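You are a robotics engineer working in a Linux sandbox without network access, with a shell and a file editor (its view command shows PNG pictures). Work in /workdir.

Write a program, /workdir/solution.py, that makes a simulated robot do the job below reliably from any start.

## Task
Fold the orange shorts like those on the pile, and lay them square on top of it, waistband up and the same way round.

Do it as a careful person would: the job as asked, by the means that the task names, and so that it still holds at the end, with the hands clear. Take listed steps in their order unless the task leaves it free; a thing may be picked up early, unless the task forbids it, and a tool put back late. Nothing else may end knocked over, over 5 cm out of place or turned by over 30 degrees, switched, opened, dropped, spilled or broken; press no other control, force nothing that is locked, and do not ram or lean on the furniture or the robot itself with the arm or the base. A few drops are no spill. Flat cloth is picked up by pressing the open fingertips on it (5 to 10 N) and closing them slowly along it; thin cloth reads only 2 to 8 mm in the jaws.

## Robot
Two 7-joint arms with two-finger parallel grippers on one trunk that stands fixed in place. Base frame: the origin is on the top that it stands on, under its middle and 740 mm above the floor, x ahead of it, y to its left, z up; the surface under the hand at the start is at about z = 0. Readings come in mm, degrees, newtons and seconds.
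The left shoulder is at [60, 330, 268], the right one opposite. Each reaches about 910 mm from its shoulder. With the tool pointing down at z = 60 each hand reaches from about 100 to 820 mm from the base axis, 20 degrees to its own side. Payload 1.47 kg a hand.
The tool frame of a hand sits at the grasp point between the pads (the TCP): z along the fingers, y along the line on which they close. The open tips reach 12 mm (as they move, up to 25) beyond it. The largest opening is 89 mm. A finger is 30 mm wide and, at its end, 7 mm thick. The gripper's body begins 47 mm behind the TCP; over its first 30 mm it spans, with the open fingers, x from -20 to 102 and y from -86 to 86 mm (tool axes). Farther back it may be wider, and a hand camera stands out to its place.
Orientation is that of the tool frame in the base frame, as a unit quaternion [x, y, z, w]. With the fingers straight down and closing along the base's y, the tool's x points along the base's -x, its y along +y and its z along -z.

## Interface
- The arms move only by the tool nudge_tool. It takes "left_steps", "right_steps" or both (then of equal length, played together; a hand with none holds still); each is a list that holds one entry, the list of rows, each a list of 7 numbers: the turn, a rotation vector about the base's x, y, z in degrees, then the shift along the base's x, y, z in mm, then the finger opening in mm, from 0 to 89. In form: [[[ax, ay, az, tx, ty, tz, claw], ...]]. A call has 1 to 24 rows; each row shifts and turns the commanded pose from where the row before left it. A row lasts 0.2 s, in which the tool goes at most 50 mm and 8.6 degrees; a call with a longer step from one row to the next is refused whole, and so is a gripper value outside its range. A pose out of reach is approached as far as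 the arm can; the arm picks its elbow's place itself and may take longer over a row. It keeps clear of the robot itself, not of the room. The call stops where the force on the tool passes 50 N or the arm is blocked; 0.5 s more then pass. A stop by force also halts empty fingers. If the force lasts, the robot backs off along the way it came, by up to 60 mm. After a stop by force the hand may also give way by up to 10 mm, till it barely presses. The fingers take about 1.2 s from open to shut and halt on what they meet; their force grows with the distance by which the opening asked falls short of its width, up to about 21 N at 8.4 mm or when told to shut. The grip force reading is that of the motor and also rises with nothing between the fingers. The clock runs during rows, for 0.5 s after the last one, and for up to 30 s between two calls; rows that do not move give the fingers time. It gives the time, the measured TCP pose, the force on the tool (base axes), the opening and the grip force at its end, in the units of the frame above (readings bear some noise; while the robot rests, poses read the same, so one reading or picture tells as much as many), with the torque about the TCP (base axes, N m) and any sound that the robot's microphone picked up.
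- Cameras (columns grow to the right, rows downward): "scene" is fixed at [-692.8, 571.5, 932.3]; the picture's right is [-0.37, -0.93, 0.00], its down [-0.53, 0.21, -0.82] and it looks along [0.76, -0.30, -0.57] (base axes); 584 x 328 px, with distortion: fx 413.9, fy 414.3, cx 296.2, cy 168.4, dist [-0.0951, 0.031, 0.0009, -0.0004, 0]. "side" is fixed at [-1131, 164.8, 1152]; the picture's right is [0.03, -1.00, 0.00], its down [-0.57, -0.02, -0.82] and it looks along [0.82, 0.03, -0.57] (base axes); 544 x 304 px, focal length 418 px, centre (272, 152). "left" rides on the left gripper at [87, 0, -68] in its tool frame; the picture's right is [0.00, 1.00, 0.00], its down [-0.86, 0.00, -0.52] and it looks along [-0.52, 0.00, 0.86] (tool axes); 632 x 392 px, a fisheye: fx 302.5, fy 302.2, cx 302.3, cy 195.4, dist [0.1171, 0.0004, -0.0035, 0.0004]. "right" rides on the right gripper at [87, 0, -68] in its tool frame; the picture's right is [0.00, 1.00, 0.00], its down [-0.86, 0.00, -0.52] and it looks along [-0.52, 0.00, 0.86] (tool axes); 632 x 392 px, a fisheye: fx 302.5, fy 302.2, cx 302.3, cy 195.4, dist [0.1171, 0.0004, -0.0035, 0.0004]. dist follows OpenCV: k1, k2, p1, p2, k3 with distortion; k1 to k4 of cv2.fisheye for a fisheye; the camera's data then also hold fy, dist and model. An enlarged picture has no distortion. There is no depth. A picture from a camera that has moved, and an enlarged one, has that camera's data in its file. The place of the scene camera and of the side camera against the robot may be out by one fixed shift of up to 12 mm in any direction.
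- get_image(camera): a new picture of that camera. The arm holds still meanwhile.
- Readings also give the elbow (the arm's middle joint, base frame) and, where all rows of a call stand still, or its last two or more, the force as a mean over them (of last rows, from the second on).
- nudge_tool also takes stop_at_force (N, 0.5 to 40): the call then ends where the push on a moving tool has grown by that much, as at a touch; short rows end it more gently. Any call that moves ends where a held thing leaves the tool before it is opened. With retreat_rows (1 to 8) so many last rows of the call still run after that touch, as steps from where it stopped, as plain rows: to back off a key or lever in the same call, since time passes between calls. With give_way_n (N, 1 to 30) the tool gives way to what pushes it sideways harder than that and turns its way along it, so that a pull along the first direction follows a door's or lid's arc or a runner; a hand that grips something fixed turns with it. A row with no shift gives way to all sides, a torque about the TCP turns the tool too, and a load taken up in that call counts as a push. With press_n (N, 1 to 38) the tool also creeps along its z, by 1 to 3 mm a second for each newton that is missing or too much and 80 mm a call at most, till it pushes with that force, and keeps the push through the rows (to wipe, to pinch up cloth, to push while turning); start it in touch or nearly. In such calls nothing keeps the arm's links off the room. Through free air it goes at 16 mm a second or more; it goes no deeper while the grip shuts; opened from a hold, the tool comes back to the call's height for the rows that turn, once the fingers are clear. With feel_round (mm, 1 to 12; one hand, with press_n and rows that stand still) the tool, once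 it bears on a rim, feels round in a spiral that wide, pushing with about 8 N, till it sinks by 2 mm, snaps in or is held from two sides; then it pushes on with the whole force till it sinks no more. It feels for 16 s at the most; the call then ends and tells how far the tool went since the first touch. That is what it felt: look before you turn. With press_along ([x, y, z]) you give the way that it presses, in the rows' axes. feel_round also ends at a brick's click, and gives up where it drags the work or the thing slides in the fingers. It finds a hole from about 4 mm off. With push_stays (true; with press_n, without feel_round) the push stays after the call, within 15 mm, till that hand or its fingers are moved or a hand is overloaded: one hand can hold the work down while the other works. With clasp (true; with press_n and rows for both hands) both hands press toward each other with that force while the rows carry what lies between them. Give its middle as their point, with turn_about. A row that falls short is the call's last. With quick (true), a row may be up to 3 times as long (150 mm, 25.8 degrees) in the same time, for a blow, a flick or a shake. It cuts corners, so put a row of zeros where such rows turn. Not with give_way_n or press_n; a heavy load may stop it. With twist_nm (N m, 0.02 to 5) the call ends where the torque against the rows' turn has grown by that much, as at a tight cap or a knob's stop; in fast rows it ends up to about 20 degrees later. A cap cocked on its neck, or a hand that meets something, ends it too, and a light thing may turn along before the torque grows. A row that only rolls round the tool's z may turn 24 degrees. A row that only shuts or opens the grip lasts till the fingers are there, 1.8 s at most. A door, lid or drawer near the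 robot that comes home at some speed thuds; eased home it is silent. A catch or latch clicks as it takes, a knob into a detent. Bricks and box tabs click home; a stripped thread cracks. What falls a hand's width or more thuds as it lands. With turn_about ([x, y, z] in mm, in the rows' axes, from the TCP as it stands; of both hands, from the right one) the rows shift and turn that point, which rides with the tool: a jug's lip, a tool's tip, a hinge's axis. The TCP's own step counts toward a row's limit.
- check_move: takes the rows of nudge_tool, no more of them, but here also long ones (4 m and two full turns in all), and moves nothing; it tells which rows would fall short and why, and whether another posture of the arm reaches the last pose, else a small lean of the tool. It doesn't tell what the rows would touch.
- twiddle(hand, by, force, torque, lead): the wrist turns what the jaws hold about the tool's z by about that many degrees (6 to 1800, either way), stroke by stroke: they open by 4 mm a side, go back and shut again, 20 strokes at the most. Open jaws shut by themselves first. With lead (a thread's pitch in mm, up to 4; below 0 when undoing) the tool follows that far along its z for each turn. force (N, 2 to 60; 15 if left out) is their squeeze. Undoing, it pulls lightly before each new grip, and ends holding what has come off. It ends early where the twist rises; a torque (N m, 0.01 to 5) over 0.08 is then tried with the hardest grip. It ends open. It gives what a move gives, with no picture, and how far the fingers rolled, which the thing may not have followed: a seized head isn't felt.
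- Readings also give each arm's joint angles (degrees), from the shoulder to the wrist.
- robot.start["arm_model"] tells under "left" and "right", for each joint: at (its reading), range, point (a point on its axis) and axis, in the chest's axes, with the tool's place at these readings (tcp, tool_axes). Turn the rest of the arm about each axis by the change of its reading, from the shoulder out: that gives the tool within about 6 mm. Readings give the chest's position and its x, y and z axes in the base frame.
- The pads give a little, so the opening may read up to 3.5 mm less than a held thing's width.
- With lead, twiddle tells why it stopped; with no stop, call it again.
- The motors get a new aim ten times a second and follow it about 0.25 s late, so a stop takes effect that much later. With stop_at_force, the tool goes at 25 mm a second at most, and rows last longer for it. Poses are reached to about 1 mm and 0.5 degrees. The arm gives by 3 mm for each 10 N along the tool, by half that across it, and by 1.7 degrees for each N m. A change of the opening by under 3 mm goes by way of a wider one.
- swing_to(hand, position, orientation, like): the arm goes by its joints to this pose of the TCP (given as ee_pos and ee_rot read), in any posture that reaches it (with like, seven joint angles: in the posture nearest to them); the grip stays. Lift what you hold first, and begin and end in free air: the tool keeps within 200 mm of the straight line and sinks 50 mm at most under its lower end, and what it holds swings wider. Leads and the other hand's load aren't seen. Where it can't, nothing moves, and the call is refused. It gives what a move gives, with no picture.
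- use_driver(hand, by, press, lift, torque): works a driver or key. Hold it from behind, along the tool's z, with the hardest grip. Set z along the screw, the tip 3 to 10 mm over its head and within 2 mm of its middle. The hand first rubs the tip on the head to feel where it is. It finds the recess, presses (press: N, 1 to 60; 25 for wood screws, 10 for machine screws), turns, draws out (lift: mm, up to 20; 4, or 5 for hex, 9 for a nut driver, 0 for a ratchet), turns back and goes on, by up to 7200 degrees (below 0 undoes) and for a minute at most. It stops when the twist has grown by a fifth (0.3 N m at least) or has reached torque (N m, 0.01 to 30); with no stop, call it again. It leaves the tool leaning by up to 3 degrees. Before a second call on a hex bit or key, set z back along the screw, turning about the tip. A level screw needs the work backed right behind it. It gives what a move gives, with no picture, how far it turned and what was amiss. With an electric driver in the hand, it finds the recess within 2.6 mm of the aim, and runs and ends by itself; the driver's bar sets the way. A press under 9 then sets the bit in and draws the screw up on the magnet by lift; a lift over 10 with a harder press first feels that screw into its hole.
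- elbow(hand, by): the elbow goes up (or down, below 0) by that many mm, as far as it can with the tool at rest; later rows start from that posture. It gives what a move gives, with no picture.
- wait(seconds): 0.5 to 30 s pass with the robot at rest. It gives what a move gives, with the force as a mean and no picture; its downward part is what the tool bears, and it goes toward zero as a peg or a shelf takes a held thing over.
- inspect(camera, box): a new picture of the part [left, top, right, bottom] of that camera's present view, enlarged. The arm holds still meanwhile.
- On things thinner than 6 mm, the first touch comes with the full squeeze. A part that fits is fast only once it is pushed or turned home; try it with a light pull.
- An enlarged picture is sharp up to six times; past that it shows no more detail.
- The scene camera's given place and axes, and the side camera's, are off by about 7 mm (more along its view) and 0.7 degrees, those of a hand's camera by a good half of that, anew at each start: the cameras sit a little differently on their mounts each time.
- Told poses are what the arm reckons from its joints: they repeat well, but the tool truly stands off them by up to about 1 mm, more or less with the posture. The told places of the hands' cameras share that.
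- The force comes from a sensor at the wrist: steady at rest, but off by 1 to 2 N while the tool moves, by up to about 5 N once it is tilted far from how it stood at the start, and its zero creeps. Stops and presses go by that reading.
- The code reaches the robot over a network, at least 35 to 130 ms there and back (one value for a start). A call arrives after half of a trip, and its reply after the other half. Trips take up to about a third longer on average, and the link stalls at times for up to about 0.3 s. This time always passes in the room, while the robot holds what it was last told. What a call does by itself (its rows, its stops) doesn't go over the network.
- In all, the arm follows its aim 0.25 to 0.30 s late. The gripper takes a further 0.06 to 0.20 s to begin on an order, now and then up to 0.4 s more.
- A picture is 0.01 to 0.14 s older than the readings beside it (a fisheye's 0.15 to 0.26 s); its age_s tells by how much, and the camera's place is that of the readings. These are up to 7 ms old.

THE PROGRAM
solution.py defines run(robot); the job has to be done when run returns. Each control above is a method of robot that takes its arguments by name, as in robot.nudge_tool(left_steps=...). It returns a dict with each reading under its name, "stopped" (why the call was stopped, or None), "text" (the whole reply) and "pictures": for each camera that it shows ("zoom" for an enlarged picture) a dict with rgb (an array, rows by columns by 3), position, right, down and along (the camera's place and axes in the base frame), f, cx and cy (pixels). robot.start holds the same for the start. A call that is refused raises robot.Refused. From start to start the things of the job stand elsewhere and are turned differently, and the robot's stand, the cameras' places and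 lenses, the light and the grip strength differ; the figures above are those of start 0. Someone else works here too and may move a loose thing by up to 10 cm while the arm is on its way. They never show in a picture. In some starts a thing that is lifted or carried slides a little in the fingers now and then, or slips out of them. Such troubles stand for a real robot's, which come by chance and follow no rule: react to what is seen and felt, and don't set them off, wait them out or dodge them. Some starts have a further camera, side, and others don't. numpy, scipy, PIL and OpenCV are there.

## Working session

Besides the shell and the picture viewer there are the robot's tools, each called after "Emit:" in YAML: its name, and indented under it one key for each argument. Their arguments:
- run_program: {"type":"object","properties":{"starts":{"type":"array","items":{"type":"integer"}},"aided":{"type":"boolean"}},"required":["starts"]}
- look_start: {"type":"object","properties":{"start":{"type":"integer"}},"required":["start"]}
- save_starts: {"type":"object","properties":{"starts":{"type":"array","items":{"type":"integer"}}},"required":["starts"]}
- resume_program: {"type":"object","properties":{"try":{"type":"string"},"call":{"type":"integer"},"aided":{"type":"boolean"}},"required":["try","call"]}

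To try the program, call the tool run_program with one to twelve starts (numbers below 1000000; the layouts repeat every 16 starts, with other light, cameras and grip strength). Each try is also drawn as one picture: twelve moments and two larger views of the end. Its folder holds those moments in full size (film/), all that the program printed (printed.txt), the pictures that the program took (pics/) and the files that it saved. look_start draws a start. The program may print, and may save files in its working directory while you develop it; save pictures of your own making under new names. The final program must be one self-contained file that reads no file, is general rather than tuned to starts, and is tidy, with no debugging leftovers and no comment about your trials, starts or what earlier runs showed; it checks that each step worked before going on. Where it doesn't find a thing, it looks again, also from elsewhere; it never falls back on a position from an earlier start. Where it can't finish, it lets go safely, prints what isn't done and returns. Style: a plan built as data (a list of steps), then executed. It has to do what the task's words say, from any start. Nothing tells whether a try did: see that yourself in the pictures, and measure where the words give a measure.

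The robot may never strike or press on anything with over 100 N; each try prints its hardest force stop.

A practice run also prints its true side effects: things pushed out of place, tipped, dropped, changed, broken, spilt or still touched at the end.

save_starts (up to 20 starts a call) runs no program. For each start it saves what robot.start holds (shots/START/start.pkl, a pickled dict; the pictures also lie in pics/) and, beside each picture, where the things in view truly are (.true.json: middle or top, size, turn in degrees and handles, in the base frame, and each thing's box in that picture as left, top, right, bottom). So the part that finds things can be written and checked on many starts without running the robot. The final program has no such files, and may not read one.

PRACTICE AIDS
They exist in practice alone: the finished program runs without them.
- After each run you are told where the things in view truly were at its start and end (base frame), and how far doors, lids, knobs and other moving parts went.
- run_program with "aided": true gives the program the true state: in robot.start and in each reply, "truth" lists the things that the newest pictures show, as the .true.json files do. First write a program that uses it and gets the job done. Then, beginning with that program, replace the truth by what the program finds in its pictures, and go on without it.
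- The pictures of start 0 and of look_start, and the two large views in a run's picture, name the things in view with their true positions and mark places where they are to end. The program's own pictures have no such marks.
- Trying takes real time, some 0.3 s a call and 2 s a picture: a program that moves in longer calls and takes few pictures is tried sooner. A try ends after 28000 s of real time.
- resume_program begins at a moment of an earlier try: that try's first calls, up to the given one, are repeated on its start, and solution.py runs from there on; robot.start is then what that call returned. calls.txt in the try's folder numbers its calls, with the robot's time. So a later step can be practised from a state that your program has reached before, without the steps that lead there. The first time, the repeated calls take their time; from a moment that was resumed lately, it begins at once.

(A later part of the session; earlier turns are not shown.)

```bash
        self.pile = replace(frame, origin=frame.place((waist[0], seam[1])))
        self.pile_size = np.array([fold[0] - waist[0], self.pile.local(cloth.rim)[:, 1].max()])

    def see_packet(self):
        """The folded shorts on the table: their frame, taken from the cross fold, and their size."""
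        cloth = self.see_shorts(self.seam.place((100, 95)), 440, 15)
        frame, overlap = cloth.fit(FOLDED, (self.seam.side,))
        uv = frame.local(cloth.rim)
        lines = [fit_line(cloth.rim[(uv[:, 0] > 15) & (uv[:, 0] < 160) & (uv[:, 1] < 30)]),
                 fit_line(cloth.rim[(uv[:, 0] > 160) & (uv[:, 1] > 20) & (uv[:, 1] < 165)])]
        turn = np.mean([wrap(angle_of(along) - angle_of(frame.u), 90) for _, along in lines])
        frame = replace(frame, u=unit(angle_of(frame.u) + turn))
        uv = frame.local(cloth.rim)
        low, high = uv.min(0), uv.max(0)
        size = high - low
        if overlap < 0.84 or np.any(np.abs(size - self.pile_size) > 20):
            raise Trouble('the folded shorts are not the shape of those on the pile')
        return cloth, replace(frame, origin=frame.place(low)), size

    def lay_on_pile(self):
        """Take the packet by its cross fold and trail it onto the pile, turned over so that the waistband is up."""
        cloth, frame, size = self.see_packet()
        hand = 'right' if self.pile.origin[1] < 0 else 'left'
        depth, middle, pile = 36, 92, self.pile
        fold = cloth.extreme(frame, (1, 0), middle)
        edge = frame.place(fold)
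        margin = (self.pile_size - size) / 2
        goal = np.array([margin[0] + fold[0] - depth, margin[1] + middle])
        way, end = angle_of(-frame.u), angle_of(pile.u)
        turn = choose_yaws({hand: [(edge, way), (pile.place((0, goal[1])), end), (pile.place(goal), end)]})[hand]
        self.arms.park(OTHER[hand])
        self.arms.pinch({hand: (edge, -frame.u, way + turn, -20 * frame.u)}, depth, spare=20)
        pose = self.arms.now(hand)
        hang = size[0] - depth

        def over(along, up, lean):
            return {hand: Pose(pile.place((along, goal[1])), self.pile_top + up, end + turn, -lean * pile.u)}

        high = self.pile_top + hang + 40
        ahead = SHOULDER[hand] + 300 * unit(bearing(hand, pose.xy) / 2 + bearing(hand, pile.place((-35, goal[1]))) / 2)
        self.arms.follow([{hand: pose.but(xy=pose.xy - 30 * frame.u, z=90, lean=-10 * frame.u)},
                          {hand: pose.but(xy=pose.xy - 110 * frame.u, z=high, lean=np.zeros(2))},
                          {hand: Pose(ahead, high, end + turn)}, over(-35, hang + 40, 0)], step=30)
        self.arms.follow([over(-35, hang - 10, 0), over(50, 95, 15), over(goal[0] - 45, 50, 25), over(goal[0], 16, 30)], step=25)
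        self.arms.let_go({hand: pile.u}, stroke=35)

    def check_pile(self):
        """Nothing may stick out from the pile."""
        cloth = self.see_pile(self.pile.place((100, 90)), self.pile_top + 10)
        uv = self.pile.local(cloth.rim)
        self.overhang = np.r_[-uv.min(0), uv.max(0) - self.pile_size]

    def clear(self):
        for hand in HANDS:
            self.arms.park(hand)

    def recover(self):
        """After trouble: lay down what is held, open the hands and lift them."""
        arms = self.arms
        self.held = []
        if len(arms.holding) == 2:
            poses = {h: arms.now(h) for h in HANDS}
            arms.follow([{h: p.but(z=min(p.z, 70)) for h, p in poses.items()}])
            arms.holding.clear()
        for hand in HANDS:
            if hand not in arms.holding:
                pose = arms.now(hand).but(grip=45)
                arms.play(arms.rows([{hand: pose}, {hand: pose.but(z=max(pose.z, 180))}], 35))
        for hand in list(arms.holding):
            arms.park(OTHER[hand])
            self.trail(hand)


@dataclass(frozen=True)
class Step:
    name: str
    action: callable
    back_to: str = None     # the step to go on from after trouble; this one again if not given


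PLAN = [
    Step('find the shorts and the pile', Job.find_things),
    Step('open the shorts out', Job.open_out),
    Step('lay them flat', Job.lay_flat, 'open the shorts out'),
    Step('check the camera', Job.aim_camera, 'open the shorts out'),
    Step('measure the pile', Job.measure_pile),
    Step('fold leg on leg', Job.fold_leg_on_leg, 'open the shorts out'),
    Step('fold the legs up', Job.fold_legs_up, 'open the shorts out'),
    Step('look at the pile again', Job.measure_pile),
    Step('lay them on the pile', Job.lay_on_pile, 'open the shorts out'),
    Step('check the pile', Job.check_pile),
    Step('take the hands away', Job.clear),
]
TROUBLES = 4


def run(robot):
    job = Job(robot)
    names = [step.name for step in PLAN]
    at = troubles = 0
    while at < len(PLAN):
        step = PLAN[at]
        try:
            step.action(job)
            at += 1
        except (Trouble, robot.Refused) as trouble:
            print(f'{step.name}: {trouble}')
            troubles += 1
            try:
                job.recover()
            except (Trouble, robot.Refused) as further:
                print(f'while letting go: {further}')
            if troubles >= TROUBLES:
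                print('Not done: ' + '; '.join(names[at:]))
                return
            at = names.index(step.back_to or step.name)
    print('The shorts lie folded on the pile.')
E
cat > dev/hook.py <<'E'


# ======== development hooks
import time as _time, traceback as _tb, functools as _ft
_T0 = _time.time(); _N = [0]; _TRUTH = {}
def log(*a):
    with open('log.txt', 'a') as f: print(*a, file=f)
def _r(x): return np.round(np.asarray(x, float)).astype(int).tolist()
class _Spy:
    def __init__(s, robot): s._r = robot; s.start = robot.start; s.Refused = robot.Refused; s.t = robot.start['time']; s.n = 0
    def __getattr__(s, name):
        f = getattr(s._r, name)
        def g(**k):
            s.n += 1
            try: r = f(**k)
            except s.Refused as e: log('   REFUSED', name, e, k if name == 'swing_to' else ''); raise
            s.t = r.get('time', s.t)
            for t in r.get('truth', []): _TRUTH[t['name'] + (str(round(t['centre'][2] / 15 - .5)) if 'folded' in t['name'] else '')] = t
            if name in ('nudge_tool', 'swing_to'):
                hs = [k['hand']] if 'hand' in k else [h for h in HANDS if h + '_steps' in k]
                log(f'   {s.n} {name[:5]} t={s.t:.0f}', *[f"{h[0]}{_r(r[h+'_ee_pos'])} F{_r(r[h+'_ft_force'])} w{r[h+'_grip_width']} q{_r(r[h+'_joint angles'])}".replace(', ', ',') for h in hs],
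                    'STOP ' + str(r['stopped']) if r['stopped'] else '', *['NOTE ' + l for l in r['text'].splitlines() if 'short' in l and 'shorts' not in l or 'heard' in l or 'sound' in l])
            return r
        return g
def _truth():
    t = _TRUTH.get('orange shorts')
    return f"T{_r(t['own_corners'])} n{_r(t['neck'])} open {t['lies_open']} top {t['top_z']}".replace(', ', ',') if t else ''
def _save(cloth, tag, outline=None):
    im = cloth.map.rgb[..., ::-1].copy(); m = cloth.map
    def px(p): return tuple(int(x) for x in ((m.corner - np.asarray(p)[:2]) / m.cell)[::-1])
    _N[0] += 1
    np.savez_compressed(f'm{_N[0]:02d}.npz', rgb=m.rgb, mask=cloth.mask, seen=m.seen, corner=m.corner, cell=m.cell, truth=np.array(_TRUTH.get('orange shorts', {}).get('own_corners', [])))
    for i, p in enumerate(_TRUTH.get('orange shorts', {}).get('own_corners', [])): cv2.circle(im, px(p), 5, (255, 255, 0) if i < 2 else (255, 0, 255), 2)
    cv2.imwrite(f'm{_N[0]:02d}_{tag}.png', im)
def _wrap(cls, name, after=None):
    f = getattr(cls, name)
    @_ft.wraps(f)
    def g(self, *a, **k):
        r = f(self, *a, **k)
        if after: after(self, r, *a, **k)
        return r
    setattr(cls, name, g)
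def _say(cls, name):
    f = getattr(cls, name)
    def g(self, *a, **k):
        log(' >', name); return f(self, *a, **k)
    setattr(cls, name, g)
_wrap(Job, 'see_shorts', lambda s, r, *a, **k: (_save(r, 'shorts'), log(f' seen m{_N[0]:02d}', _r(r.centre), 'area', round(len(r.points) * r.map.cell ** 2 / 1e3), _truth())))
_wrap(Job, 'see_pile', lambda s, r, *a, **k: (_save(r, 'pile'), log(f' pile m{_N[0]:02d}', _r(r.centre), [(_r(t['centre']), t['yaw']) for n, t in _TRUTH.items() if 'folded' in n], _truth())))
_wrap(Cloth, 'fit', lambda s, r, o, *a: log('  fit', {len(FLAT): 'flat', len(FOLDED): 'folded', len(LEG_ON_LEG): 'half'}[len(o)], _r(r[0].origin), round(angle_of(r[0].u), 1), r[0].side, 'iou %.3f gap %.0f' % (r[1], s.gap(r[0].place(o)))))
_wrap(Job, 'see_packet', lambda s, r: log('  packet', _r(r[1].origin), round(angle_of(r[1].u), 1), _r(r[2])))
for _n in ('draw_out', 'spread', 'recover'): _say(Job, _n)
def _step(step):
    def act(job):
        log(f'## {step.name} t={job.robot.t:.0f} real={_time.time() - _T0:.0f} call={job.robot.n}')
        if step.name == globals().get('STOP_AT'): raise SystemExit
        try: step.action(job)
        except Exception as e: log('!! ', repr(e)); raise
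        finally:
            if step.action.__name__ == 'measure_pile' and job.pile_size is not None: log('  PILE', _r(job.pile.origin), round(angle_of(job.pile.u), 1), _r(job.pile_size), 'top', round(job.pile_top, 1))
            if step.action.__name__ == 'aim_camera': log('  squint', job.squint['right'] * 620)
            if step.action.__name__ == 'check_pile': log('  OVERHANG', _r(getattr(job, 'overhang', [])))
    return replace(step, action=act)
PLAN = [_step(s) for s in PLAN]
_run = run
def run(robot):
    try: _run(_Spy(robot))
    except SystemExit: pass
    log('END real=%.0f' % (_time.time() - _T0))
E
cat > dev/mk.sh <<'E'
#!/bin/bash
cd /workdir; cat dev/core.py dev/hook.py > solution.py; for a in "$@"; do echo "$a" >> solution.py; done; python3 -c "import solution"
E
dev/mk.sh; python3 - <<'E'
import sys,pickle,time; sys.path.insert(0,'dev')
import core as C, lib, numpy as np
from view import load
p=C.Pose(np.array([300,20.]),100,37,np.array([10,-5.])); print((p.rotation*lib.tool(37,np.hypot(10,5),lib.ang([10,-5])).inv()).magnitude())
S=pickle.load(open('shots/0/start.pkl','rb'))
class R: start=S
j=C.Job(R); print(j.mount, j.arms.now('left'))
for f,o,s,c,z in (('runs/013_start0/pics/076_zoom',C.FLAT,(1,),[390,-40],6),('runs/013_start0/pics/089_zoom',C.LEG_ON_LEG,(1,-1),[390,-140],10),('runs/011_start0/pics/067_zoom',C.FOLDED,(1,-1),[120,-510],45)):
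    t=time.time(); cl=C.Map(load(f),np.array(c),270,z,1.).cloths()[0]; fr,q=cl.fit(o,s); print(fr,q,cl.gap(fr.place(o)),cl.whole,time.time()-t)
E
```

```text
1.214925819315949e-16
{'left': array([ 86.52930535,  -0.26465268, -67.84732326]), 'right': array([ 87.7,  -0.8, -67.2])} Pose(xy=array([386.0999995 , 526.74999975]), z=np.float64(341.60024999875003), yaw=np.float64(180.0), lean=array([0.22918274, 0.11459137]), grip=88.8)
Frame(origin=array([224.45916763, -43.1974436 ]), u=array([0.99988407, 0.01522665]), side=1) 0.9650317675534198 14.0 True 0.3457164764404297
Frame(origin=array([228.71533915, -43.26841194]), u=array([ 0.9986376 , -0.05218184]), side=-1) 0.9206195344623805 20.8806130178211 True 0.16806793212890625
Frame(origin=array([ 216.94526633, -401.53407399]), u=array([-0.99974225, -0.02270321]), side=1) 0.9595462615477327 10.0 True 0.14113187789916992
```

```bash
cd /workdir; ls; cat dev/core.py
```

```text
dev
pics
runs
shots
solution.py
start0
"""Fold the orange shorts like those on the pile and lay them square on top of it.

Lengths are in mm and angles in degrees, in the robot's base frame.
"""
from dataclasses import dataclass, replace
from itertools import product

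import cv2
import numpy as np
from scipy import ndimage
from scipy.optimize import minimize
from scipy.spatial.transform import Rotation

HANDS = ('left', 'right')
SIDE = {'left': 1, 'right': -1}
OTHER = {'left': 'right', 'right': 'left'}
SHOULDER = {'left': np.array([60., 330.]), 'right': np.array([60., -330.])}
POSTS = [*SHOULDER.values(), np.zeros(2)]   # the arms' columns and the mast between them
REACH = (215, 690)                          # of a hand that points down, from its shoulder
FAR = 680                                   # no part of a hand goes farther ahead
TIP = np.array([0, 0, 25.])                 # the closed fingertips in the tool frame
EMPTY = 1.4                                 # jaws that read less hold nothing

# The shorts lie flat with the middle of the waist here and the legs ahead: both hands reach all of them.
WAIST = np.array([235., -65.])
MIDDLE = WAIST + [165, 0]

# Outlines as (distance from the waist edge, distance from the centre seam).
HALF = np.array([(0, 0), (0, 130), (30, 130), (60, 146), (100, 165), (140, 178), (190, 188),
                 (250, 200), (315, 205), (322, 42), (230, 24), (200, 8), (196, 0)], float)
FLAT = np.r_[HALF, HALF[-2:0:-1] * [1, -1]]
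LEG_ON_LEG = np.r_[HALF[:10], [(196, 0)]]
FOLDED = np.array([(0, 0), (0, 130), (30, 130), (62, 147), (62, 200), (74, 212), (190, 192), (190, 0)], float)


class Trouble(Exception):
    """A step did not work out."""


# ---------------------------------------------------------------- plane geometry

def unit(angle):
    return np.array([np.cos(np.radians(angle)), np.sin(np.radians(angle))])


def angle_of(v):
    return np.degrees(np.arctan2(v[1], v[0]))


def wrap(angle, period=360):
    return (angle + period / 2) % period - period / 2


def length(v):
    return np.linalg.norm(v, axis=-1)


def direction(v):
    return v / length(v)


def left_of(v):
    return np.array([-v[1], v[0]])


def bearing(hand, xy):
    return angle_of(xy - SHOULDER[hand])


def reaches(hand, xy):
    return REACH[0] <= length(xy - SHOULDER[hand]) <= REACH[1] and xy[0] < FAR - 45


def fit_line(points):
    """A point on, and the direction of, the line that most of the points lie on."""
    if len(points) < 10:
        raise Trouble('an edge of the cloth is not where it should be')
    keep = np.ones(len(points), bool)
    for _ in range(4):
        centre = points[keep].mean(0)
        along = np.linalg.svd(points[keep] - centre, full_matrices=False)[2][0]
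        off = np.abs((points - centre) @ left_of(along))
        keep = off < max(1.0, 2 * np.median(off))
    return centre, along


@dataclass
class Frame:
    """Garment axes: origin at the waist end of the centre seam, u down the seam, v across it."""
    origin: np.ndarray
    u: np.ndarray
    side: int = 1

    @property
    def v(self):
        return self.side * left_of(self.u)

    def place(self, uv):
        return self.origin + np.asarray(uv, float) @ np.array([self.u, self.v])

    def local(self, xy):
        return (xy - self.origin) @ np.array([self.u, self.v]).T


# ---------------------------------------------------------------- seeing

def project(picture, points):
    """Pixels at which a picture shows these points."""
    p = points - np.asarray(picture['position'])
    x, y, z = (p @ np.asarray(picture[axis]) for axis in ('right', 'down', 'along'))
    if picture.get('model') == 'fisheye':
        r = np.hypot(x, y) + 1e-9
        t = np.arctan2(r, z)
        scale = np.where(t < 1.4, t * np.polyval([*picture['dist'][3::-1], 1], t * t) / r, 1e3)
    else:
        scale = 1 / np.maximum(z, 1e-3)
    return np.stack([picture['cx'] + picture['f'] * x * scale,
                     picture['cy'] + picture.get('fy', picture['f']) * y * scale], -1)


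def is_orange(rgb):
    r, g, b = np.moveaxis(cv2.GaussianBlur(rgb.astype(np.float32), (0, 0), 1.0), -1, 0)
    return (r - g > 0.16 * (r + g) + 3) & (r - b > 0.3 * (r + b))


class Map:
    """A picture redrawn as a square map of the level plane at height z."""

    def __init__(self, picture, centre, half, z, cell):
        self.corner, self.cell = np.asarray(centre) + half, cell
        n = int(2 * half / cell)
        xy = self.xy(np.stack(np.mgrid[:n, :n], -1))
        uv = project(picture, np.dstack([xy, np.full((n, n), z)])).astype(np.float32)
        self.rgb = cv2.remap(np.ascontiguousarray(picture['rgb']), uv[..., 0], uv[..., 1], cv2.INTER_CUBIC)
        self.seen = np.all((uv > 1) & (uv < np.array(picture['rgb'].shape[1::-1]) - 2), -1)

    def xy(self, cells):
        return self.corner - cells * self.cell

    def fill(self, polygon):
        mask = np.zeros(self.seen.shape, np.uint8)
        cells = ((self.corner - polygon) / self.cell)[:, ::-1]
        return cv2.fillPoly(mask, [np.rint(cells * 8).astype(np.int32)], 1, shift=3) > 0

    def cloths(self, without=None):
        """The orange patches big enough to be a garment, the largest first."""
        mask = ndimage.binary_opening(is_orange(self.rgb), np.ones((3, 3)))
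        if without is not None:
            mask &= ~self.fill(without)
        labels, _ = ndimage.label(mask)
        areas = np.bincount(labels.ravel()) * self.cell ** 2
        return [Cloth(self, ndimage.binary_fill_holes(labels == k))
                for k in np.argsort(-areas) if k and areas[k] > 9000]


class Cloth:
    """An orange patch on a map."""

    def __init__(self, chart, mask):
        self.map, self.mask = chart, mask
        self.points = chart.xy(np.argwhere(mask))
        self.centre = self.points.mean(0)
        contour = max(cv2.findContours(mask.astype(np.uint8), cv2.RETR_EXTERNAL, cv2.CHAIN_APPROX_NONE)[0], key=len)
        self.rim = chart.xy(contour[:, 0, ::-1])
        self.whole = not (ndimage.binary_dilation(mask, iterations=3) & ~chart.seen).any()

    def inward(self, point):
        """The way from a point of the rim into the cloth."""
        return direction(self.points[length(self.points - point) < 55].mean(0) - point)

    def extreme(self, frame, way, at=None):
        """The point that lies farthest along a way (frame axes), within a strip beside it if given."""
        way, uv = np.asarray(way, float), frame.local(self.rim)
        if at is not None:
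            uv = uv[np.abs(uv @ np.abs(way[::-1]) - at) < 10]
            if not len(uv):
                raise Trouble('an edge of the cloth is not where it should be')
            return np.abs(way[::-1]) * at + way * np.percentile(uv @ way, 85)
        return uv[np.argmax(uv @ way)]

    def fit(self, outline, sides=(1,)):
        """The frame in which an outline covers the patch best, and their overlap (0 to 1)."""
        n, cell = 240, 3.0
        patch = np.zeros((n, n), np.float32)
        cells = np.clip(np.rint((self.points - self.centre) / cell + n / 2).astype(int), 0, n - 1)
        np.add.at(patch, (cells[:, 1], cells[:, 0]), (self.map.cell / cell) ** 2)
        patch = np.minimum(cv2.blur(patch, (2, 2), anchor=(0, 0)) + cv2.blur(patch, (2, 2)), 2) / 2
        moments = cv2.moments(outline.astype(np.float32))
        centroid = np.array([moments['m10'], moments['m01']]) / moments['m00']

        def frame(x, side):
            f = Frame(self.centre + x[:2], unit(x[2]), side)
            return replace(f, origin=f.place(-centroid))

        def misfit(x, side):
            corners = ((frame(x, side).place(outline) - self.centre) / cell + n / 2) * 16
            drawn = cv2.fillPoly(np.zeros((n, n), np.uint8), [np.rint(corners).astype(np.int32)], 255, cv2.LINE_AA, 4) / 255
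            return -np.minimum(drawn, patch).sum() / np.maximum(drawn, patch).sum()

        guesses = sorted(((np.array([0., 0., a]), s) for a in range(0, 360, 10) for s in sides), key=lambda g: misfit(*g))
        fits = [(minimize(misfit, x, (s,), 'Nelder-Mead', options=dict(
            initial_simplex=x + np.r_[np.zeros((1, 3)), np.diag([12, 12, 6])], xatol=0.3, fatol=1e-3)), s)
            for x, s in guesses[:4]]
        best, side = min(fits, key=lambda f: f[0].fun)
        return frame(best.x, side), -best.fun

    def gap(self, outline):
        """How far the patch and an outline (base frame) differ: the width of the widest part that only one covers."""
        differ = self.mask ^ self.map.fill(outline)
        return 2 * ndimage.distance_transform_edt(differ).max() * self.map.cell


# ---------------------------------------------------------------- moving

@dataclass(frozen=True)
class Pose:
    """Where the fingertips are, the heading of the hand's camera side, the fingers' lean and opening."""
    xy: np.ndarray
    z: float
    yaw: float
    lean: np.ndarray = (0., 0.)
    grip: float = 0.

    def but(self, **changes):
        return replace(self, **changes)

    @property
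    def rotation(self):
        return (Rotation.from_rotvec([self.lean[1], -self.lean[0], 0], degrees=True)
                * Rotation.from_euler('yz', [180, self.yaw + 180], degrees=True))

    @property
    def tcp(self):
        return np.r_[self.xy, self.z] - self.rotation.apply(TIP)


def rows_between(hand, a, b, count):
    """Rows from pose a to pose b; the wrist turns the way that stays within its range."""
    ends = [np.r_[p.xy, p.z, bearing(hand, p.xy) + wrap(p.yaw - bearing(hand, p.xy)), p.lean] for p in (a, b)]
    poses = [Pose(x[:2], x[2], x[3], x[4:]) for x in np.linspace(*ends, count + 1)]
    return [[*(q.rotation * p.rotation.inv()).as_rotvec(degrees=True), *(q.tcp - p.tcp), b.grip]
            for p, q in zip(poses, poses[1:])]


def choose_yaws(grips):
    """For each hand, the better of the two ways round that close along its grip's direction.

    grips: hand -> list of (place, direction as an angle) that the hand goes through.
    """
    def cost(turns):
        total = 0
        for stage in zip(*grips.values()):
            cameras = [xy + 100 * unit(way + turn) for (xy, way), turn in zip(stage, turns)]
            for hand, (xy, way), turn, camera in zip(grips, stage, turns, cameras):
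                total += (wrap(way + turn - bearing(hand, xy)) / 130) ** 6
                total += 50 * (camera[0] > FAR - 25) + sum(20 * (length(camera - post) < 115) for post in POSTS)
            if len(stage) == 2:
                parts = [(cameras[0], cameras[1]), (cameras[0], stage[1][0]), (cameras[1], stage[0][0])]
                total += sum(50 * (length(p - q) < 95) for p, q in parts)
        return total
    return dict(zip(grips, min(product((90, -90), repeat=len(grips)), key=cost)))


class Arms:
    """Both arms: moves that are checked, and the pinch."""

    def __init__(self, robot):
        self.robot, self.reading = robot, robot.start
        self.grip = {h: float(np.clip(self.width(h), 0, 89)) for h in HANDS}
        self.holding = set()

    def width(self, hand):
        return self.reading[hand + '_grip_width']

    def now(self, hand):
        rotation = Rotation.from_quat(self.reading[hand + '_ee_rot'])
        tip = self.reading[hand + '_ee_pos'] + rotation.apply(TIP)
        fingers = rotation.apply([0, 0, 1])
        lean = unit(angle_of(fingers)) * np.degrees(np.arccos(np.clip(-fingers[2], -1, 1)))
        upright = Rotation.from_rotvec([-lean[1], lean[0], 0], degrees=True) * rotation
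        return Pose(tip[:2], tip[2], angle_of(upright.apply([1, 0, 0])), lean, self.grip[hand])

    def play(self, rows, **options):
        """Play rows (hand -> list); tells why they stopped, if they did."""
        count = len(next(iter(rows.values())))
        for first in range(0, count, 24):
            part = {h: np.array(r[first:first + 24], float).tolist() for h, r in rows.items()}
            self.reading = self.robot.nudge_tool(**{h + '_steps': [r] for h, r in part.items()}, **options)
            for hand, r in part.items():
                self.grip[hand] = r[-1][6]
                if self.grip[hand] > 0:
                    self.holding.discard(hand)
            lost = {h for h in self.holding if self.width(h) < EMPTY}
            if lost:
                self.holding -= lost
                raise Trouble('the cloth slipped out of the fingers')
            if self.reading['stopped']:
                return self.reading['stopped']

    def rows(self, path, step):
        poses = {h: self.now(h) for h in path[0]}
        rows = {h: [] for h in poses}
        for goal in path:
            count = 1
            while True:
                part = {h: rows_between(h, poses[h], goal[h], count) for h in poses}
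                every = np.concatenate(list(part.values()))
                excess = max(length(every[:, :3]).max() / 8, length(every[:, 3:6]).max() / step)
                if excess <= 1:
                    break
                count = int(np.ceil(count * excess))
            for hand in poses:
                rows[hand] += part[hand]
            poses = goal
        return rows

    def follow(self, path, step=40):
        """Go through a list of goals (hand -> Pose) and make sure of arriving."""
        for goals in (path, path[-1:]):
            stopped = self.play(self.rows(goals, step))
            if stopped:
                raise Trouble(f'a move was stopped: {stopped}')
            if all(length(self.now(h).tcp - p.tcp) < 10 for h, p in path[-1].items()):
                return
        raise Trouble('a hand did not get to its place')

    def feel(self, goal, force):
        """Go slowly to a goal (hand -> Pose); tells whether a touch ended the move before it."""
        return bool(self.play(self.rows([goal], 10), stop_at_force=force))

    def swing(self, hand, pose):
        """Take an empty hand through free air to a pose, in the arm's plain elbow-up posture."""
        ahead = bearing(hand, pose.xy)
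        like = [-SIDE[hand] * ahead, -20, 0, 120, 0, 80, SIDE[hand] * wrap(pose.yaw - ahead)]
        try:
            self.reading = self.robot.swing_to(hand=hand, position=pose.tcp.tolist(), like=[float(q) for q in like],
                                               orientation=pose.rotation.as_quat().tolist())
        except self.robot.Refused:
            self.follow([{hand: pose}])
        if length(self.now(hand).tcp - pose.tcp) > 10:
            raise Trouble('a hand did not get to its place')

    def shake(self, way):
        beats = [(50, 30), (-100, -60), (100, 60), (-100, -60), (100, 60), (-100, -60), (50, 30), (0, 0), (0, 0)]
        rows = [[0, 0, 0, *(way * along), up, 0] for along, up in beats]
        if self.play({h: rows for h in self.holding}, quick=True):
            raise Trouble('the shake was stopped')

    def pinch(self, grips, depth, floor=0, spare=14):
        """Take hold of edges. grips: hand -> (point of the edge, way into the cloth, yaw, lean).

        One fingertip pins the cloth while the other sweeps the edge up to it, so that all layers come along.
< truncated lines 360-574 >
...to close then. Gives the hands' poses.
        """
        line = wrap(90 - angle_of(edges['left'] - edges['right']))
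        goals = {h: place + [0, SIDE[h] * span / 2] for h in HANDS}
        ways = {h: angle_of(inwards[h]) for h in HANDS}
        ends = {h: ways[h] + line + wrap(closing[h] - ways[h] - line, 180) for h in HANDS}
        turns = choose_yaws({h: [(edges[h], ways[h]), (goals[h], ends[h]), (goals[h] - [90, 0], ends[h])] for h in HANDS})
        self.arms.pinch({h: (edges[h], inwards[h], ways[h] + turns[h], 5 * inwards[h]) for h in HANDS}, depth)
        poses = {h: self.arms.now(h) for h in HANDS}
        apart = min(length(poses['left'].xy - poses['right'].xy), span)
        middle = (poses['left'].xy + poses['right'].xy) / 2
        path = [{h: Pose(middle + (place - middle) * part + SIDE[h] * apart / 2 * unit(90 - line * (1 - part)), z,
                         ways[h] + turns[h] + (ends[h] - ways[h]) * part) for h in HANDS}
                for part, z in ((0.1, 130), (0.4, 280), (0.7, 360), (1, 390))]
        self.arms.follow(path, step=45)
        if apart < span - 15:
            self.arms.follow([path[-1]])
            if self.arms.feel({h: p.but(xy=goals[h]) for h, p in path[-1].items()}, 5):
                self.arms.follow([{h: self.arms.now(h).but(xy=self.arms.now(h).xy - [0, SIDE[h] * 15]) for h in HANDS}])
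        self.arms.shake(unit(0))
        return {h: self.arms.now(h) for h in HANDS}

    def spread(self, cloth, ends):
        """Hang the shorts between two corners and trail them out away from the robot."""
        poses = self.take_up(ends, {h: cloth.inward(p) for h, p in ends.items()}, 30, 360,
                             {h: -135 * SIDE[h] for h in HANDS}, WAIST + [95, 0])
        self.arms.follow([{h: p.but(xy=np.array([WAIST[0] + ahead, p.xy[1]]), z=z) for h, p in poses.items()}
                          for ahead, z in ((-20, 380), (-10, 320), (230, 65), (310, 10))])
        away = {h: unit(45 * SIDE[h]) for h in HANDS}
        self.held = [self.arms.now(h).xy + 28 * away[h] for h in HANDS]
        self.arms.let_go(away)

    def waist_corners(self, cloth):
        """The waist's corners (hand -> point) and the way down the legs, if the waist lies open."""
        frame, overlap = cloth.fit(FLAT)
        corners = np.array([cloth.extreme(frame, (-1.6, side)) for side in (1, -1)])
        if overlap < 0.76 or length(corners - FLAT[[1, -1]]).max() > 45 or not 205 < length(corners[0] - corners[1]) < 290:
            return None
        corners = frame.place(corners)
        across = direction(corners[0] - corners[1])
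        edges = self.share([corners[0] - 18 * across, corners[1] + 18 * across])
        return edges and (edges, -left_of(across))

    def lay_flat(self):
        """Shake the shorts out by the waist and trail them down flat, the legs ahead."""
        for _ in range(3):
            found = self.waist_corners(self.shorts)
            if not found:
                raise Trouble('the waist does not lie open')
            edges, down = found
            self.held = []
            poses = self.take_up(edges, dict.fromkeys(HANDS, down), 22, length(edges['left'] - edges['right']),
                                 dict.fromkeys(HANDS, 0), WAIST + [150, 0])
            self.arms.follow([{h: p.but(xy=np.array([WAIST[0] + ahead, p.xy[1]]), z=z, lean=np.array([lean, 0]))
                               for h, p in poses.items()}
                              for ahead, z, lean in ((330, 350, 25), (345, 290, 25), (185, 125, 15), (70, 25, 8), (22, 8, 5))], step=35)
            self.arms.let_go(dict.fromkeys(HANDS, unit(180)))
            cloth = self.see_shorts(MIDDLE)
            frame, overlap = cloth.fit(FLAT)
            if overlap > 0.92 and cloth.gap(frame.place(FLAT)) < 26:
                return
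        raise Trouble('the shorts would not lie flat')

    def aim_camera(self):
        """Two looks from one place with the hand turned round show how far the camera's aim is off."""
        views = [('right', MIDDLE - [15, 0], 620, 0), ('right', MIDDLE - [15, 0], 620, -120)]
        self.squint['right'] = np.zeros(2)
        centres = []
        for view in views[::-1]:
            picture = self.look(*view)
            found = Map(picture, view[1], 400, 6, 2.5).cloths()
            if not found:
                raise Trouble('the shorts are not where they were')
            cloth = self.close_up('right', picture, min(found, key=lambda c: length(c.centre - view[1])), 6)
            centres.insert(0, cloth.fit(FLAT)[0].place((165, 0)))
        axes = [np.array([unit(view[3]), unit(view[3] + 90)]).T for view in views]
        error = np.linalg.solve(axes[0] - axes[1], centres[0] - centres[1])
        if length(error) < 16:
            self.squint['right'] = error / views[0][2]

    def turn_over(self, edges, inward, depth, travel, rise, land, lean_back):
        """Pinch an edge with both hands and carry it over in an arc. travel: hand -> how far the edge goes."""
        ways = {h: angle_of(inward) for h in HANDS}
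        starts = {h: edges[h] + inward * depth for h in HANDS}
        shifts = {h: inward * (travel[h] - 2 * depth) for h in HANDS}
        turns = choose_yaws({h: [(starts[h], ways[h]), (starts[h] + shifts[h], ways[h])] for h in HANDS})
        close = length(edges['left'] - edges['right']) < 170
        apart = {h: 10 * close * direction(edges[OTHER[h]] - edges[h]) for h in HANDS}
        self.arms.pinch({h: (edges[h], inward, ways[h] + turns[h], 5 * inward + apart[h]) for h in HANDS}, depth)
        path = []
        for angle in np.radians(np.arange(30, 181, 30)):
            part = (1 - np.cos(angle)) / 2
            path.append({h: Pose(starts[h] + shifts[h] * part, land + rise * np.sin(angle), ways[h] + turns[h],
                                 (5 - (5 + lean_back) * part) * inward + apart[h]) for h in HANDS})
        self.arms.follow(path, step=30)
        self.arms.let_go(dict.fromkeys(HANDS, inward), stroke=30)

    def fold_leg_on_leg(self):
        """Lay one half on the other, so that the packet is as the pile's once it is turned over."""
        cloth = self.see_shorts(MIDDLE)
        frame, overlap = cloth.fit(FLAT)
        frame = replace(frame, side=-self.pile.side)
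        lifted = {at: cloth.extreme(frame, (0, -1), at) for at in (65, 280)}
        widths = {at: cloth.extreme(frame, (0, 1), at)[1] - uv[1] for at, uv in lifted.items()}
        edges = {h: frame.place(lifted[at]) for h, at in zip(HANDS, lifted)}
        if overlap < 0.91 or not all(reaches(h, edges[h]) and reaches(h, edges[h] + frame.v * widths[at]) for h, at in zip(HANDS, lifted)):
            raise Trouble('the shorts do not lie flat in front of the robot')
        self.turn_over(edges, frame.v, 26, dict(zip(HANDS, widths.values())), 0.42 * (widths[65] - 52), 12, 20)
        self.seam = frame

    def see_half(self):
        """The shorts lying leg on leg, and their frame."""
        cloth = self.see_shorts(self.seam.place((165, 95)), 500, 10)
        frame, overlap = cloth.fit(LEG_ON_LEG, (self.seam.side,))
        if overlap < 0.88 or cloth.gap(frame.place(LEG_ON_LEG)) > 28:
            raise Trouble('the halves do not lie on each other')
        uv = frame.local(cloth.rim)
        point, along = fit_line(cloth.rim[(uv[:, 0] > 15) & (uv[:, 0] < 170) & (uv[:, 1] < 40)])
        frame = Frame(point, along * np.sign(along @ frame.u), frame.side)
        return cloth, replace(frame, origin=frame.place((cloth.extreme(frame, (-1, 0), 65)[0], 0)))

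    def fold_legs_up(self):
        """Fold the legs up over the seat, to the depth of the pile."""
        cloth, frame = self.see_half()
        hems = [cloth.extreme(frame, (1, 0), at) for at in (72, 180)]
        hems.sort(key=lambda uv: -frame.place(uv)[1])
        travel = {h: 2 * (uv[0] - self.pile_size[0]) - 5 for h, uv in zip(HANDS, hems)}
        self.turn_over({h: frame.place(uv) for h, uv in zip(HANDS, hems)}, -frame.u, 30, travel, 70, 20, 10)
        self.seam = frame

    def measure_pile(self):
        """Feel the pile's height, then see its place and size."""
        near = self.pile.place((100, 90))
        hand = 'right' if near[1] < 0 else 'left'
        if self.pile_top is None:
            spot = self.see_pile(near, 40).fit(FOLDED, (self.pile.side,))[0].place((70, 110))
            pose = Pose(spot, 200, bearing(hand, spot), -15 * unit(bearing(hand, spot)))
            self.arms.swing(hand, pose)
            self.arms.follow([{hand: pose.but(z=130)}])
            touched = self.arms.feel({hand: pose.but(z=10)}, 3)
            top = self.arms.now(hand).z - 2
            self.arms.follow([{hand: pose.but(grip=45)}])
            if not touched:
                raise Trouble('the pile is not where it was')
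            self.pile_top = top
        cloth = self.see_pile(near, self.pile_top)
        frame, overlap = cloth.fit(FOLDED, (self.pile.side,))
        if overlap < 0.88:
            raise Trouble('the pile is not clear to see')
        uv = frame.local(cloth.rim)
        lines = [fit_line(cloth.rim[(uv[:, 0] > 15) & (uv[:, 0] < 170) & (uv[:, 1] < 30)]),
                 fit_line(cloth.rim[(uv[:, 0] < 25) & (uv[:, 1] > 15) & (uv[:, 1] < 115)]),
                 fit_line(cloth.rim[(uv[:, 0] > 165) & (uv[:, 1] > 15) & (uv[:, 1] < 170)])]
        turn = np.mean([wrap(angle_of(along) - angle_of(frame.u), 90) for _, along in lines])
        frame = replace(frame, u=unit(angle_of(frame.u) + turn))
        seam, waist, fold = (frame.local(point) for point, _ in lines)
        self.pile = replace(frame, origin=frame.place((waist[0], seam[1])))
        self.pile_size = np.array([fold[0] - waist[0], self.pile.local(cloth.rim)[:, 1].max()])

    def see_packet(self):
        """The folded shorts on the table: their frame, taken from the cross fold, and their size."""
        cloth = self.see_shorts(self.seam.place((100, 95)), 440, 15)
        frame, overlap = cloth.fit(FOLDED, (self.seam.side,))
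        uv = frame.local(cloth.rim)
        lines = [fit_line(cloth.rim[(uv[:, 0] > 15) & (uv[:, 0] < 160) & (uv[:, 1] < 30)]),
                 fit_line(cloth.rim[(uv[:, 0] > 160) & (uv[:, 1] > 20) & (uv[:, 1] < 165)])]
        turn = np.mean([wrap(angle_of(along) - angle_of(frame.u), 90) for _, along in lines])
        frame = replace(frame, u=unit(angle_of(frame.u) + turn))
        uv = frame.local(cloth.rim)
        low, high = uv.min(0), uv.max(0)
        size = high - low
        if overlap < 0.84 or np.any(np.abs(size - self.pile_size) > 20):
            raise Trouble('the folded shorts are not the shape of those on the pile')
        return cloth, replace(frame, origin=frame.place(low)), size

    def lay_on_pile(self):
        """Take the packet by its cross fold and trail it onto the pile, turned over so that the waistband is up."""
        cloth, frame, size = self.see_packet()
        hand = 'right' if self.pile.origin[1] < 0 else 'left'
        depth, middle, pile = 36, 92, self.pile
        fold = cloth.extreme(frame, (1, 0), middle)
        edge = frame.place(fold)
        margin = (self.pile_size - size) / 2
        goal = np.array([margin[0] + fold[0] - depth, margin[1] + middle])
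        way, end = angle_of(-frame.u), angle_of(pile.u)
        turn = choose_yaws({hand: [(edge, way), (pile.place((0, goal[1])), end), (pile.place(goal), end)]})[hand]
        self.arms.park(OTHER[hand])
        self.arms.pinch({hand: (edge, -frame.u, way + turn, -20 * frame.u)}, depth, spare=20)
        pose = self.arms.now(hand)
        hang = size[0] - depth

        def over(along, up, lean):
            return {hand: Pose(pile.place((along, goal[1])), self.pile_top + up, end + turn, -lean * pile.u)}

        high = self.pile_top + hang + 40
        ahead = SHOULDER[hand] + 300 * unit(bearing(hand, pose.xy) / 2 + bearing(hand, pile.place((-35, goal[1]))) / 2)
        self.arms.follow([{hand: pose.but(xy=pose.xy - 30 * frame.u, z=90, lean=-10 * frame.u)},
                          {hand: pose.but(xy=pose.xy - 110 * frame.u, z=high, lean=np.zeros(2))},
                          {hand: Pose(ahead, high, end + turn)}, over(-35, hang + 40, 0)], step=30)
        self.arms.follow([over(-35, hang - 10, 0), over(50, 95, 15), over(goal[0] - 45, 50, 25), over(goal[0], 16, 30)], step=25)
        self.arms.let_go({hand: pile.u}, stroke=35)

    def check_pile(self):
        """Nothing may stick out from the pile."""
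        cloth = self.see_pile(self.pile.place((100, 90)), self.pile_top + 10)
        uv = self.pile.local(cloth.rim)
        self.overhang = np.r_[-uv.min(0), uv.max(0) - self.pile_size]

    def clear(self):
        for hand in HANDS:
            self.arms.park(hand)

    def recover(self):
        """After trouble: lay down what is held, open the hands and lift them."""
        arms = self.arms
        self.held = []
        if len(arms.holding) == 2:
            poses = {h: arms.now(h) for h in HANDS}
            arms.follow([{h: p.but(z=min(p.z, 70)) for h, p in poses.items()}])
            arms.holding.clear()
        for hand in HANDS:
            if hand not in arms.holding:
                pose = arms.now(hand).but(grip=45)
                arms.play(arms.rows([{hand: pose}, {hand: pose.but(z=max(pose.z, 180))}], 35))
        for hand in list(arms.holding):
            arms.park(OTHER[hand])
            self.trail(hand)


@dataclass(frozen=True)
class Step:
    name: str
    action: callable
    back_to: str = None     # the step to go on from after trouble; this one again if not given


PLAN = [
    Step('find the shorts and the pile', Job.find_things),
    Step('open the shorts out', Job.open_out),
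    Step('lay them flat', Job.lay_flat, 'open the shorts out'),
    Step('check the camera', Job.aim_camera, 'open the shorts out'),
    Step('measure the pile', Job.measure_pile),
    Step('fold leg on leg', Job.fold_leg_on_leg, 'open the shorts out'),
    Step('fold the legs up', Job.fold_legs_up, 'open the shorts out'),
    Step('look at the pile again', Job.measure_pile),
    Step('lay them on the pile', Job.lay_on_pile, 'open the shorts out'),
    Step('check the pile', Job.check_pile),
    Step('take the hands away', Job.clear),
]
TROUBLES = 4


def run(robot):
    job = Job(robot)
    names = [step.name for step in PLAN]
    at = troubles = 0
    while at < len(PLAN):
        step = PLAN[at]
        try:
            step.action(job)
            at += 1
        except (Trouble, robot.Refused) as trouble:
            print(f'{step.name}: {trouble}')
            troubles += 1
            try:
                job.recover()
            except (Trouble, robot.Refused) as further:
                print(f'while letting go: {further}')
            if troubles >= TROUBLES:
                print('Not done: ' + '; '.join(names[at:]))
                return
            at = names.index(step.back_to or step.name)
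    print('The shorts lie folded on the pile.')
```

```bash
cd /workdir; cat dev/hook.py; cat dev/mk.sh; cat dev/last.sh; cat dev/mont.py; cat dev/view.py; ls runs
```

```text
# ======== development hooks
import time as _time, traceback as _tb, functools as _ft
_T0 = _time.time(); _N = [0]; _TRUTH = {}
def log(*a):
    with open('log.txt', 'a') as f: print(*a, file=f)
def _r(x): return np.round(np.asarray(x, float)).astype(int).tolist()
class _Spy:
    def __init__(s, robot): s._r = robot; s.start = robot.start; s.Refused = robot.Refused; s.t = robot.start['time']; s.n = 0
    def __getattr__(s, name):
        f = getattr(s._r, name)
        def g(**k):
            s.n += 1
            try: r = f(**k)
            except s.Refused as e: log('   REFUSED', name, e, k if name == 'swing_to' else ''); raise
            s.t = r.get('time', s.t)
            for t in r.get('truth', []): _TRUTH[t['name'] + (str(round(t['centre'][2] / 15 - .5)) if 'folded' in t['name'] else '')] = t
            if name in ('nudge_tool', 'swing_to'):
                hs = [k['hand']] if 'hand' in k else [h for h in HANDS if h + '_steps' in k]
                log(f'   {s.n} {name[:5]} t={s.t:.0f}', *[f"{h[0]}{_r(r[h+'_ee_pos'])} F{_r(r[h+'_ft_force'])} w{r[h+'_grip_width']} q{_r(r[h+'_joint angles'])}".replace(', ', ',') for h in hs],
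                    'STOP ' + str(r['stopped']) if r['stopped'] else '', *['NOTE ' + l for l in r['text'].splitlines() if 'short' in l and 'shorts' not in l or 'heard' in l or 'sound' in l])
            return r
        return g
def _truth():
    t = _TRUTH.get('orange shorts')
    return f"T{_r(t['own_corners'])} n{_r(t['neck'])} open {t['lies_open']} top {t['top_z']}".replace(', ', ',') if t else ''
def _save(cloth, tag, outline=None):
    im = cloth.map.rgb[..., ::-1].copy(); m = cloth.map
    def px(p): return tuple(int(x) for x in ((m.corner - np.asarray(p)[:2]) / m.cell)[::-1])
    _N[0] += 1
    np.savez_compressed(f'm{_N[0]:02d}.npz', rgb=m.rgb, mask=cloth.mask, seen=m.seen, corner=m.corner, cell=m.cell, truth=np.array(_TRUTH.get('orange shorts', {}).get('own_corners', [])))
    for i, p in enumerate(_TRUTH.get('orange shorts', {}).get('own_corners', [])): cv2.circle(im, px(p), 5, (255, 255, 0) if i < 2 else (255, 0, 255), 2)
    cv2.imwrite(f'm{_N[0]:02d}_{tag}.png', im)
def _wrap(cls, name, after=None):
    f = getattr(cls, name)
    @_ft.wraps(f)
    def g(self, *a, **k):
        r = f(self, *a, **k)
        if after: after(self, r, *a, **k)
        return r
    setattr(cls, name, g)
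def _say(cls, name):
    f = getattr(cls, name)
    def g(self, *a, **k):
        log(' >', name); return f(self, *a, **k)
    setattr(cls, name, g)
_wrap(Job, 'see_shorts', lambda s, r, *a, **k: (_save(r, 'shorts'), log(f' seen m{_N[0]:02d}', _r(r.centre), 'area', round(len(r.points) * r.map.cell ** 2 / 1e3), _truth())))
_wrap(Job, 'see_pile', lambda s, r, *a, **k: (_save(r, 'pile'), log(f' pile m{_N[0]:02d}', _r(r.centre), [(_r(t['centre']), t['yaw']) for n, t in _TRUTH.items() if 'folded' in n], _truth())))
_wrap(Cloth, 'fit', lambda s, r, o, *a: log('  fit', {len(FLAT): 'flat', len(FOLDED): 'folded', len(LEG_ON_LEG): 'half'}[len(o)], _r(r[0].origin), round(angle_of(r[0].u), 1), r[0].side, 'iou %.3f gap %.0f' % (r[1], s.gap(r[0].place(o)))))
_wrap(Job, 'see_packet', lambda s, r: log('  packet', _r(r[1].origin), round(angle_of(r[1].u), 1), _r(r[2])))
for _n in ('draw_out', 'spread', 'recover'): _say(Job, _n)
def _step(step):
    def act(job):
        log(f'## {step.name} t={job.robot.t:.0f} real={_time.time() - _T0:.0f} call={job.robot.n}')
        if step.name == globals().get('STOP_AT'): raise SystemExit
        try: step.action(job)
        except Exception as e: log('!! ', repr(e)); raise
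        finally:
            if step.action.__name__ == 'measure_pile' and job.pile_size is not None: log('  PILE', _r(job.pile.origin), round(angle_of(job.pile.u), 1), _r(job.pile_size), 'top', round(job.pile_top, 1))
            if step.action.__name__ == 'aim_camera': log('  squint', job.squint['right'] * 620)
            if step.action.__name__ == 'check_pile': log('  OVERHANG', _r(getattr(job, 'overhang', [])))
    return replace(step, action=act)
PLAN = [_step(s) for s in PLAN]
_run = run
def run(robot):
    try: _run(_Spy(robot))
    except SystemExit: pass
    log('END real=%.0f' % (_time.time() - _T0))
#!/bin/bash
cd /workdir; cat dev/core.py dev/hook.py > solution.py; for a in "$@"; do echo "$a" >> solution.py; done; python3 -c "import solution"
#!/bin/bash
cd /workdir; D=$(ls -d runs/* | tail -1); echo $D; sed -E 's/\.[0-9]([],])/\1/g; s/, /,/g' $D/log.txt | cut -c1-${3:-200}; python3 dev/mont.py dev/m1.png ${1:-4} ${2:-0.7} $(ls $D/pics/*.png | grep -v /000_ | tail -${4:-12})
import sys,cv2,numpy as np
def mont(files,cols,out,scale=1.0,labels=None):
    ims=[cv2.imread(f) if isinstance(f,str) else f for f in files]
    h=max(i.shape[0] for i in ims if i is not None); w=max(i.shape[1] for i in ims if i is not None)
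    rows=(len(ims)+cols-1)//cols
    M=np.zeros((rows*h,cols*w,3),np.uint8)
    for k,i in enumerate(ims):
        if i is None: continue
        i=i.copy()
        l=labels[k] if labels else (files[k][-28:] if isinstance(files[k],str) else str(k))
        cv2.putText(i,l,(3,14),cv2.FONT_HERSHEY_SIMPLEX,0.5,(0,255,255),1)
        M[k//cols*h:k//cols*h+i.shape[0],k%cols*w:k%cols*w+i.shape[1]]=i
    if scale!=1: M=cv2.resize(M,None,fx=scale,fy=scale,interpolation=cv2.INTER_AREA if scale<1 else cv2.INTER_CUBIC)
    cv2.imwrite(out,M)
if __name__=='__main__':
    mont(sys.argv[4:],int(sys.argv[2]),sys.argv[1],float(sys.argv[3]))
import sys,json,cv2,numpy as np
sys.path.insert(0,'/workdir/dev')
from lib import *
from mont import mont
def load(f):
    f=f.replace('.png','')
    c=json.load(open(f+'.json')); c['rgb']=cv2.imread(f+'.png')[...,::-1].copy(); return c
def grid(im,x1,y1,res,step=50):
    im=im.copy();h,w=im.shape[:2]
    for x in range(int(np.floor(x1/step))*step,int(x1-h*res),-step):
        r=int((x1-x)/res); cv2.putText(im,str(x),(0,r),0,0.35,(255,255,255))
        for y in range(int(np.floor(y1/step))*step,int(y1-w*res),-step):
            cv2.drawMarker(im,(int((y1-y)/res),r),(255,255,255),cv2.MARKER_CROSS,5)
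    for y in range(int(np.floor(y1/step))*step,int(y1-w*res),-step*2):
        cv2.putText(im,str(y),(int((y1-y)/res)-10,h-3),0,0.35,(255,255,255))
    return im
def orth(f,x0,x1,y0,y1,z=0,res=1.0):
    return grid(ortho(load(f),x0,x1,y0,y1,z,res)[...,::-1],x1,y1,res)
if __name__=='__main__':
    a=[float(x) for x in sys.argv[1].split(',')]
    fs=sys.argv[3:]
    mont([orth(f,*a) for f in fs],int(sys.argv[2]),'/workdir/dev/m1.png',labels=[f[-26:] for f in fs])
002_start1
003_start0
004_start1
005_start1
006_start0
006_start1
006_start4
007_start0
007_start1
007_start13
007_start4
007_start6
007_start9
008_start0
008_start1
008_start13
008_start4
008_start6
008_start9
009_start0
010_start0
011_start0
012_start0
013_start0
014_start0
015_start0
```

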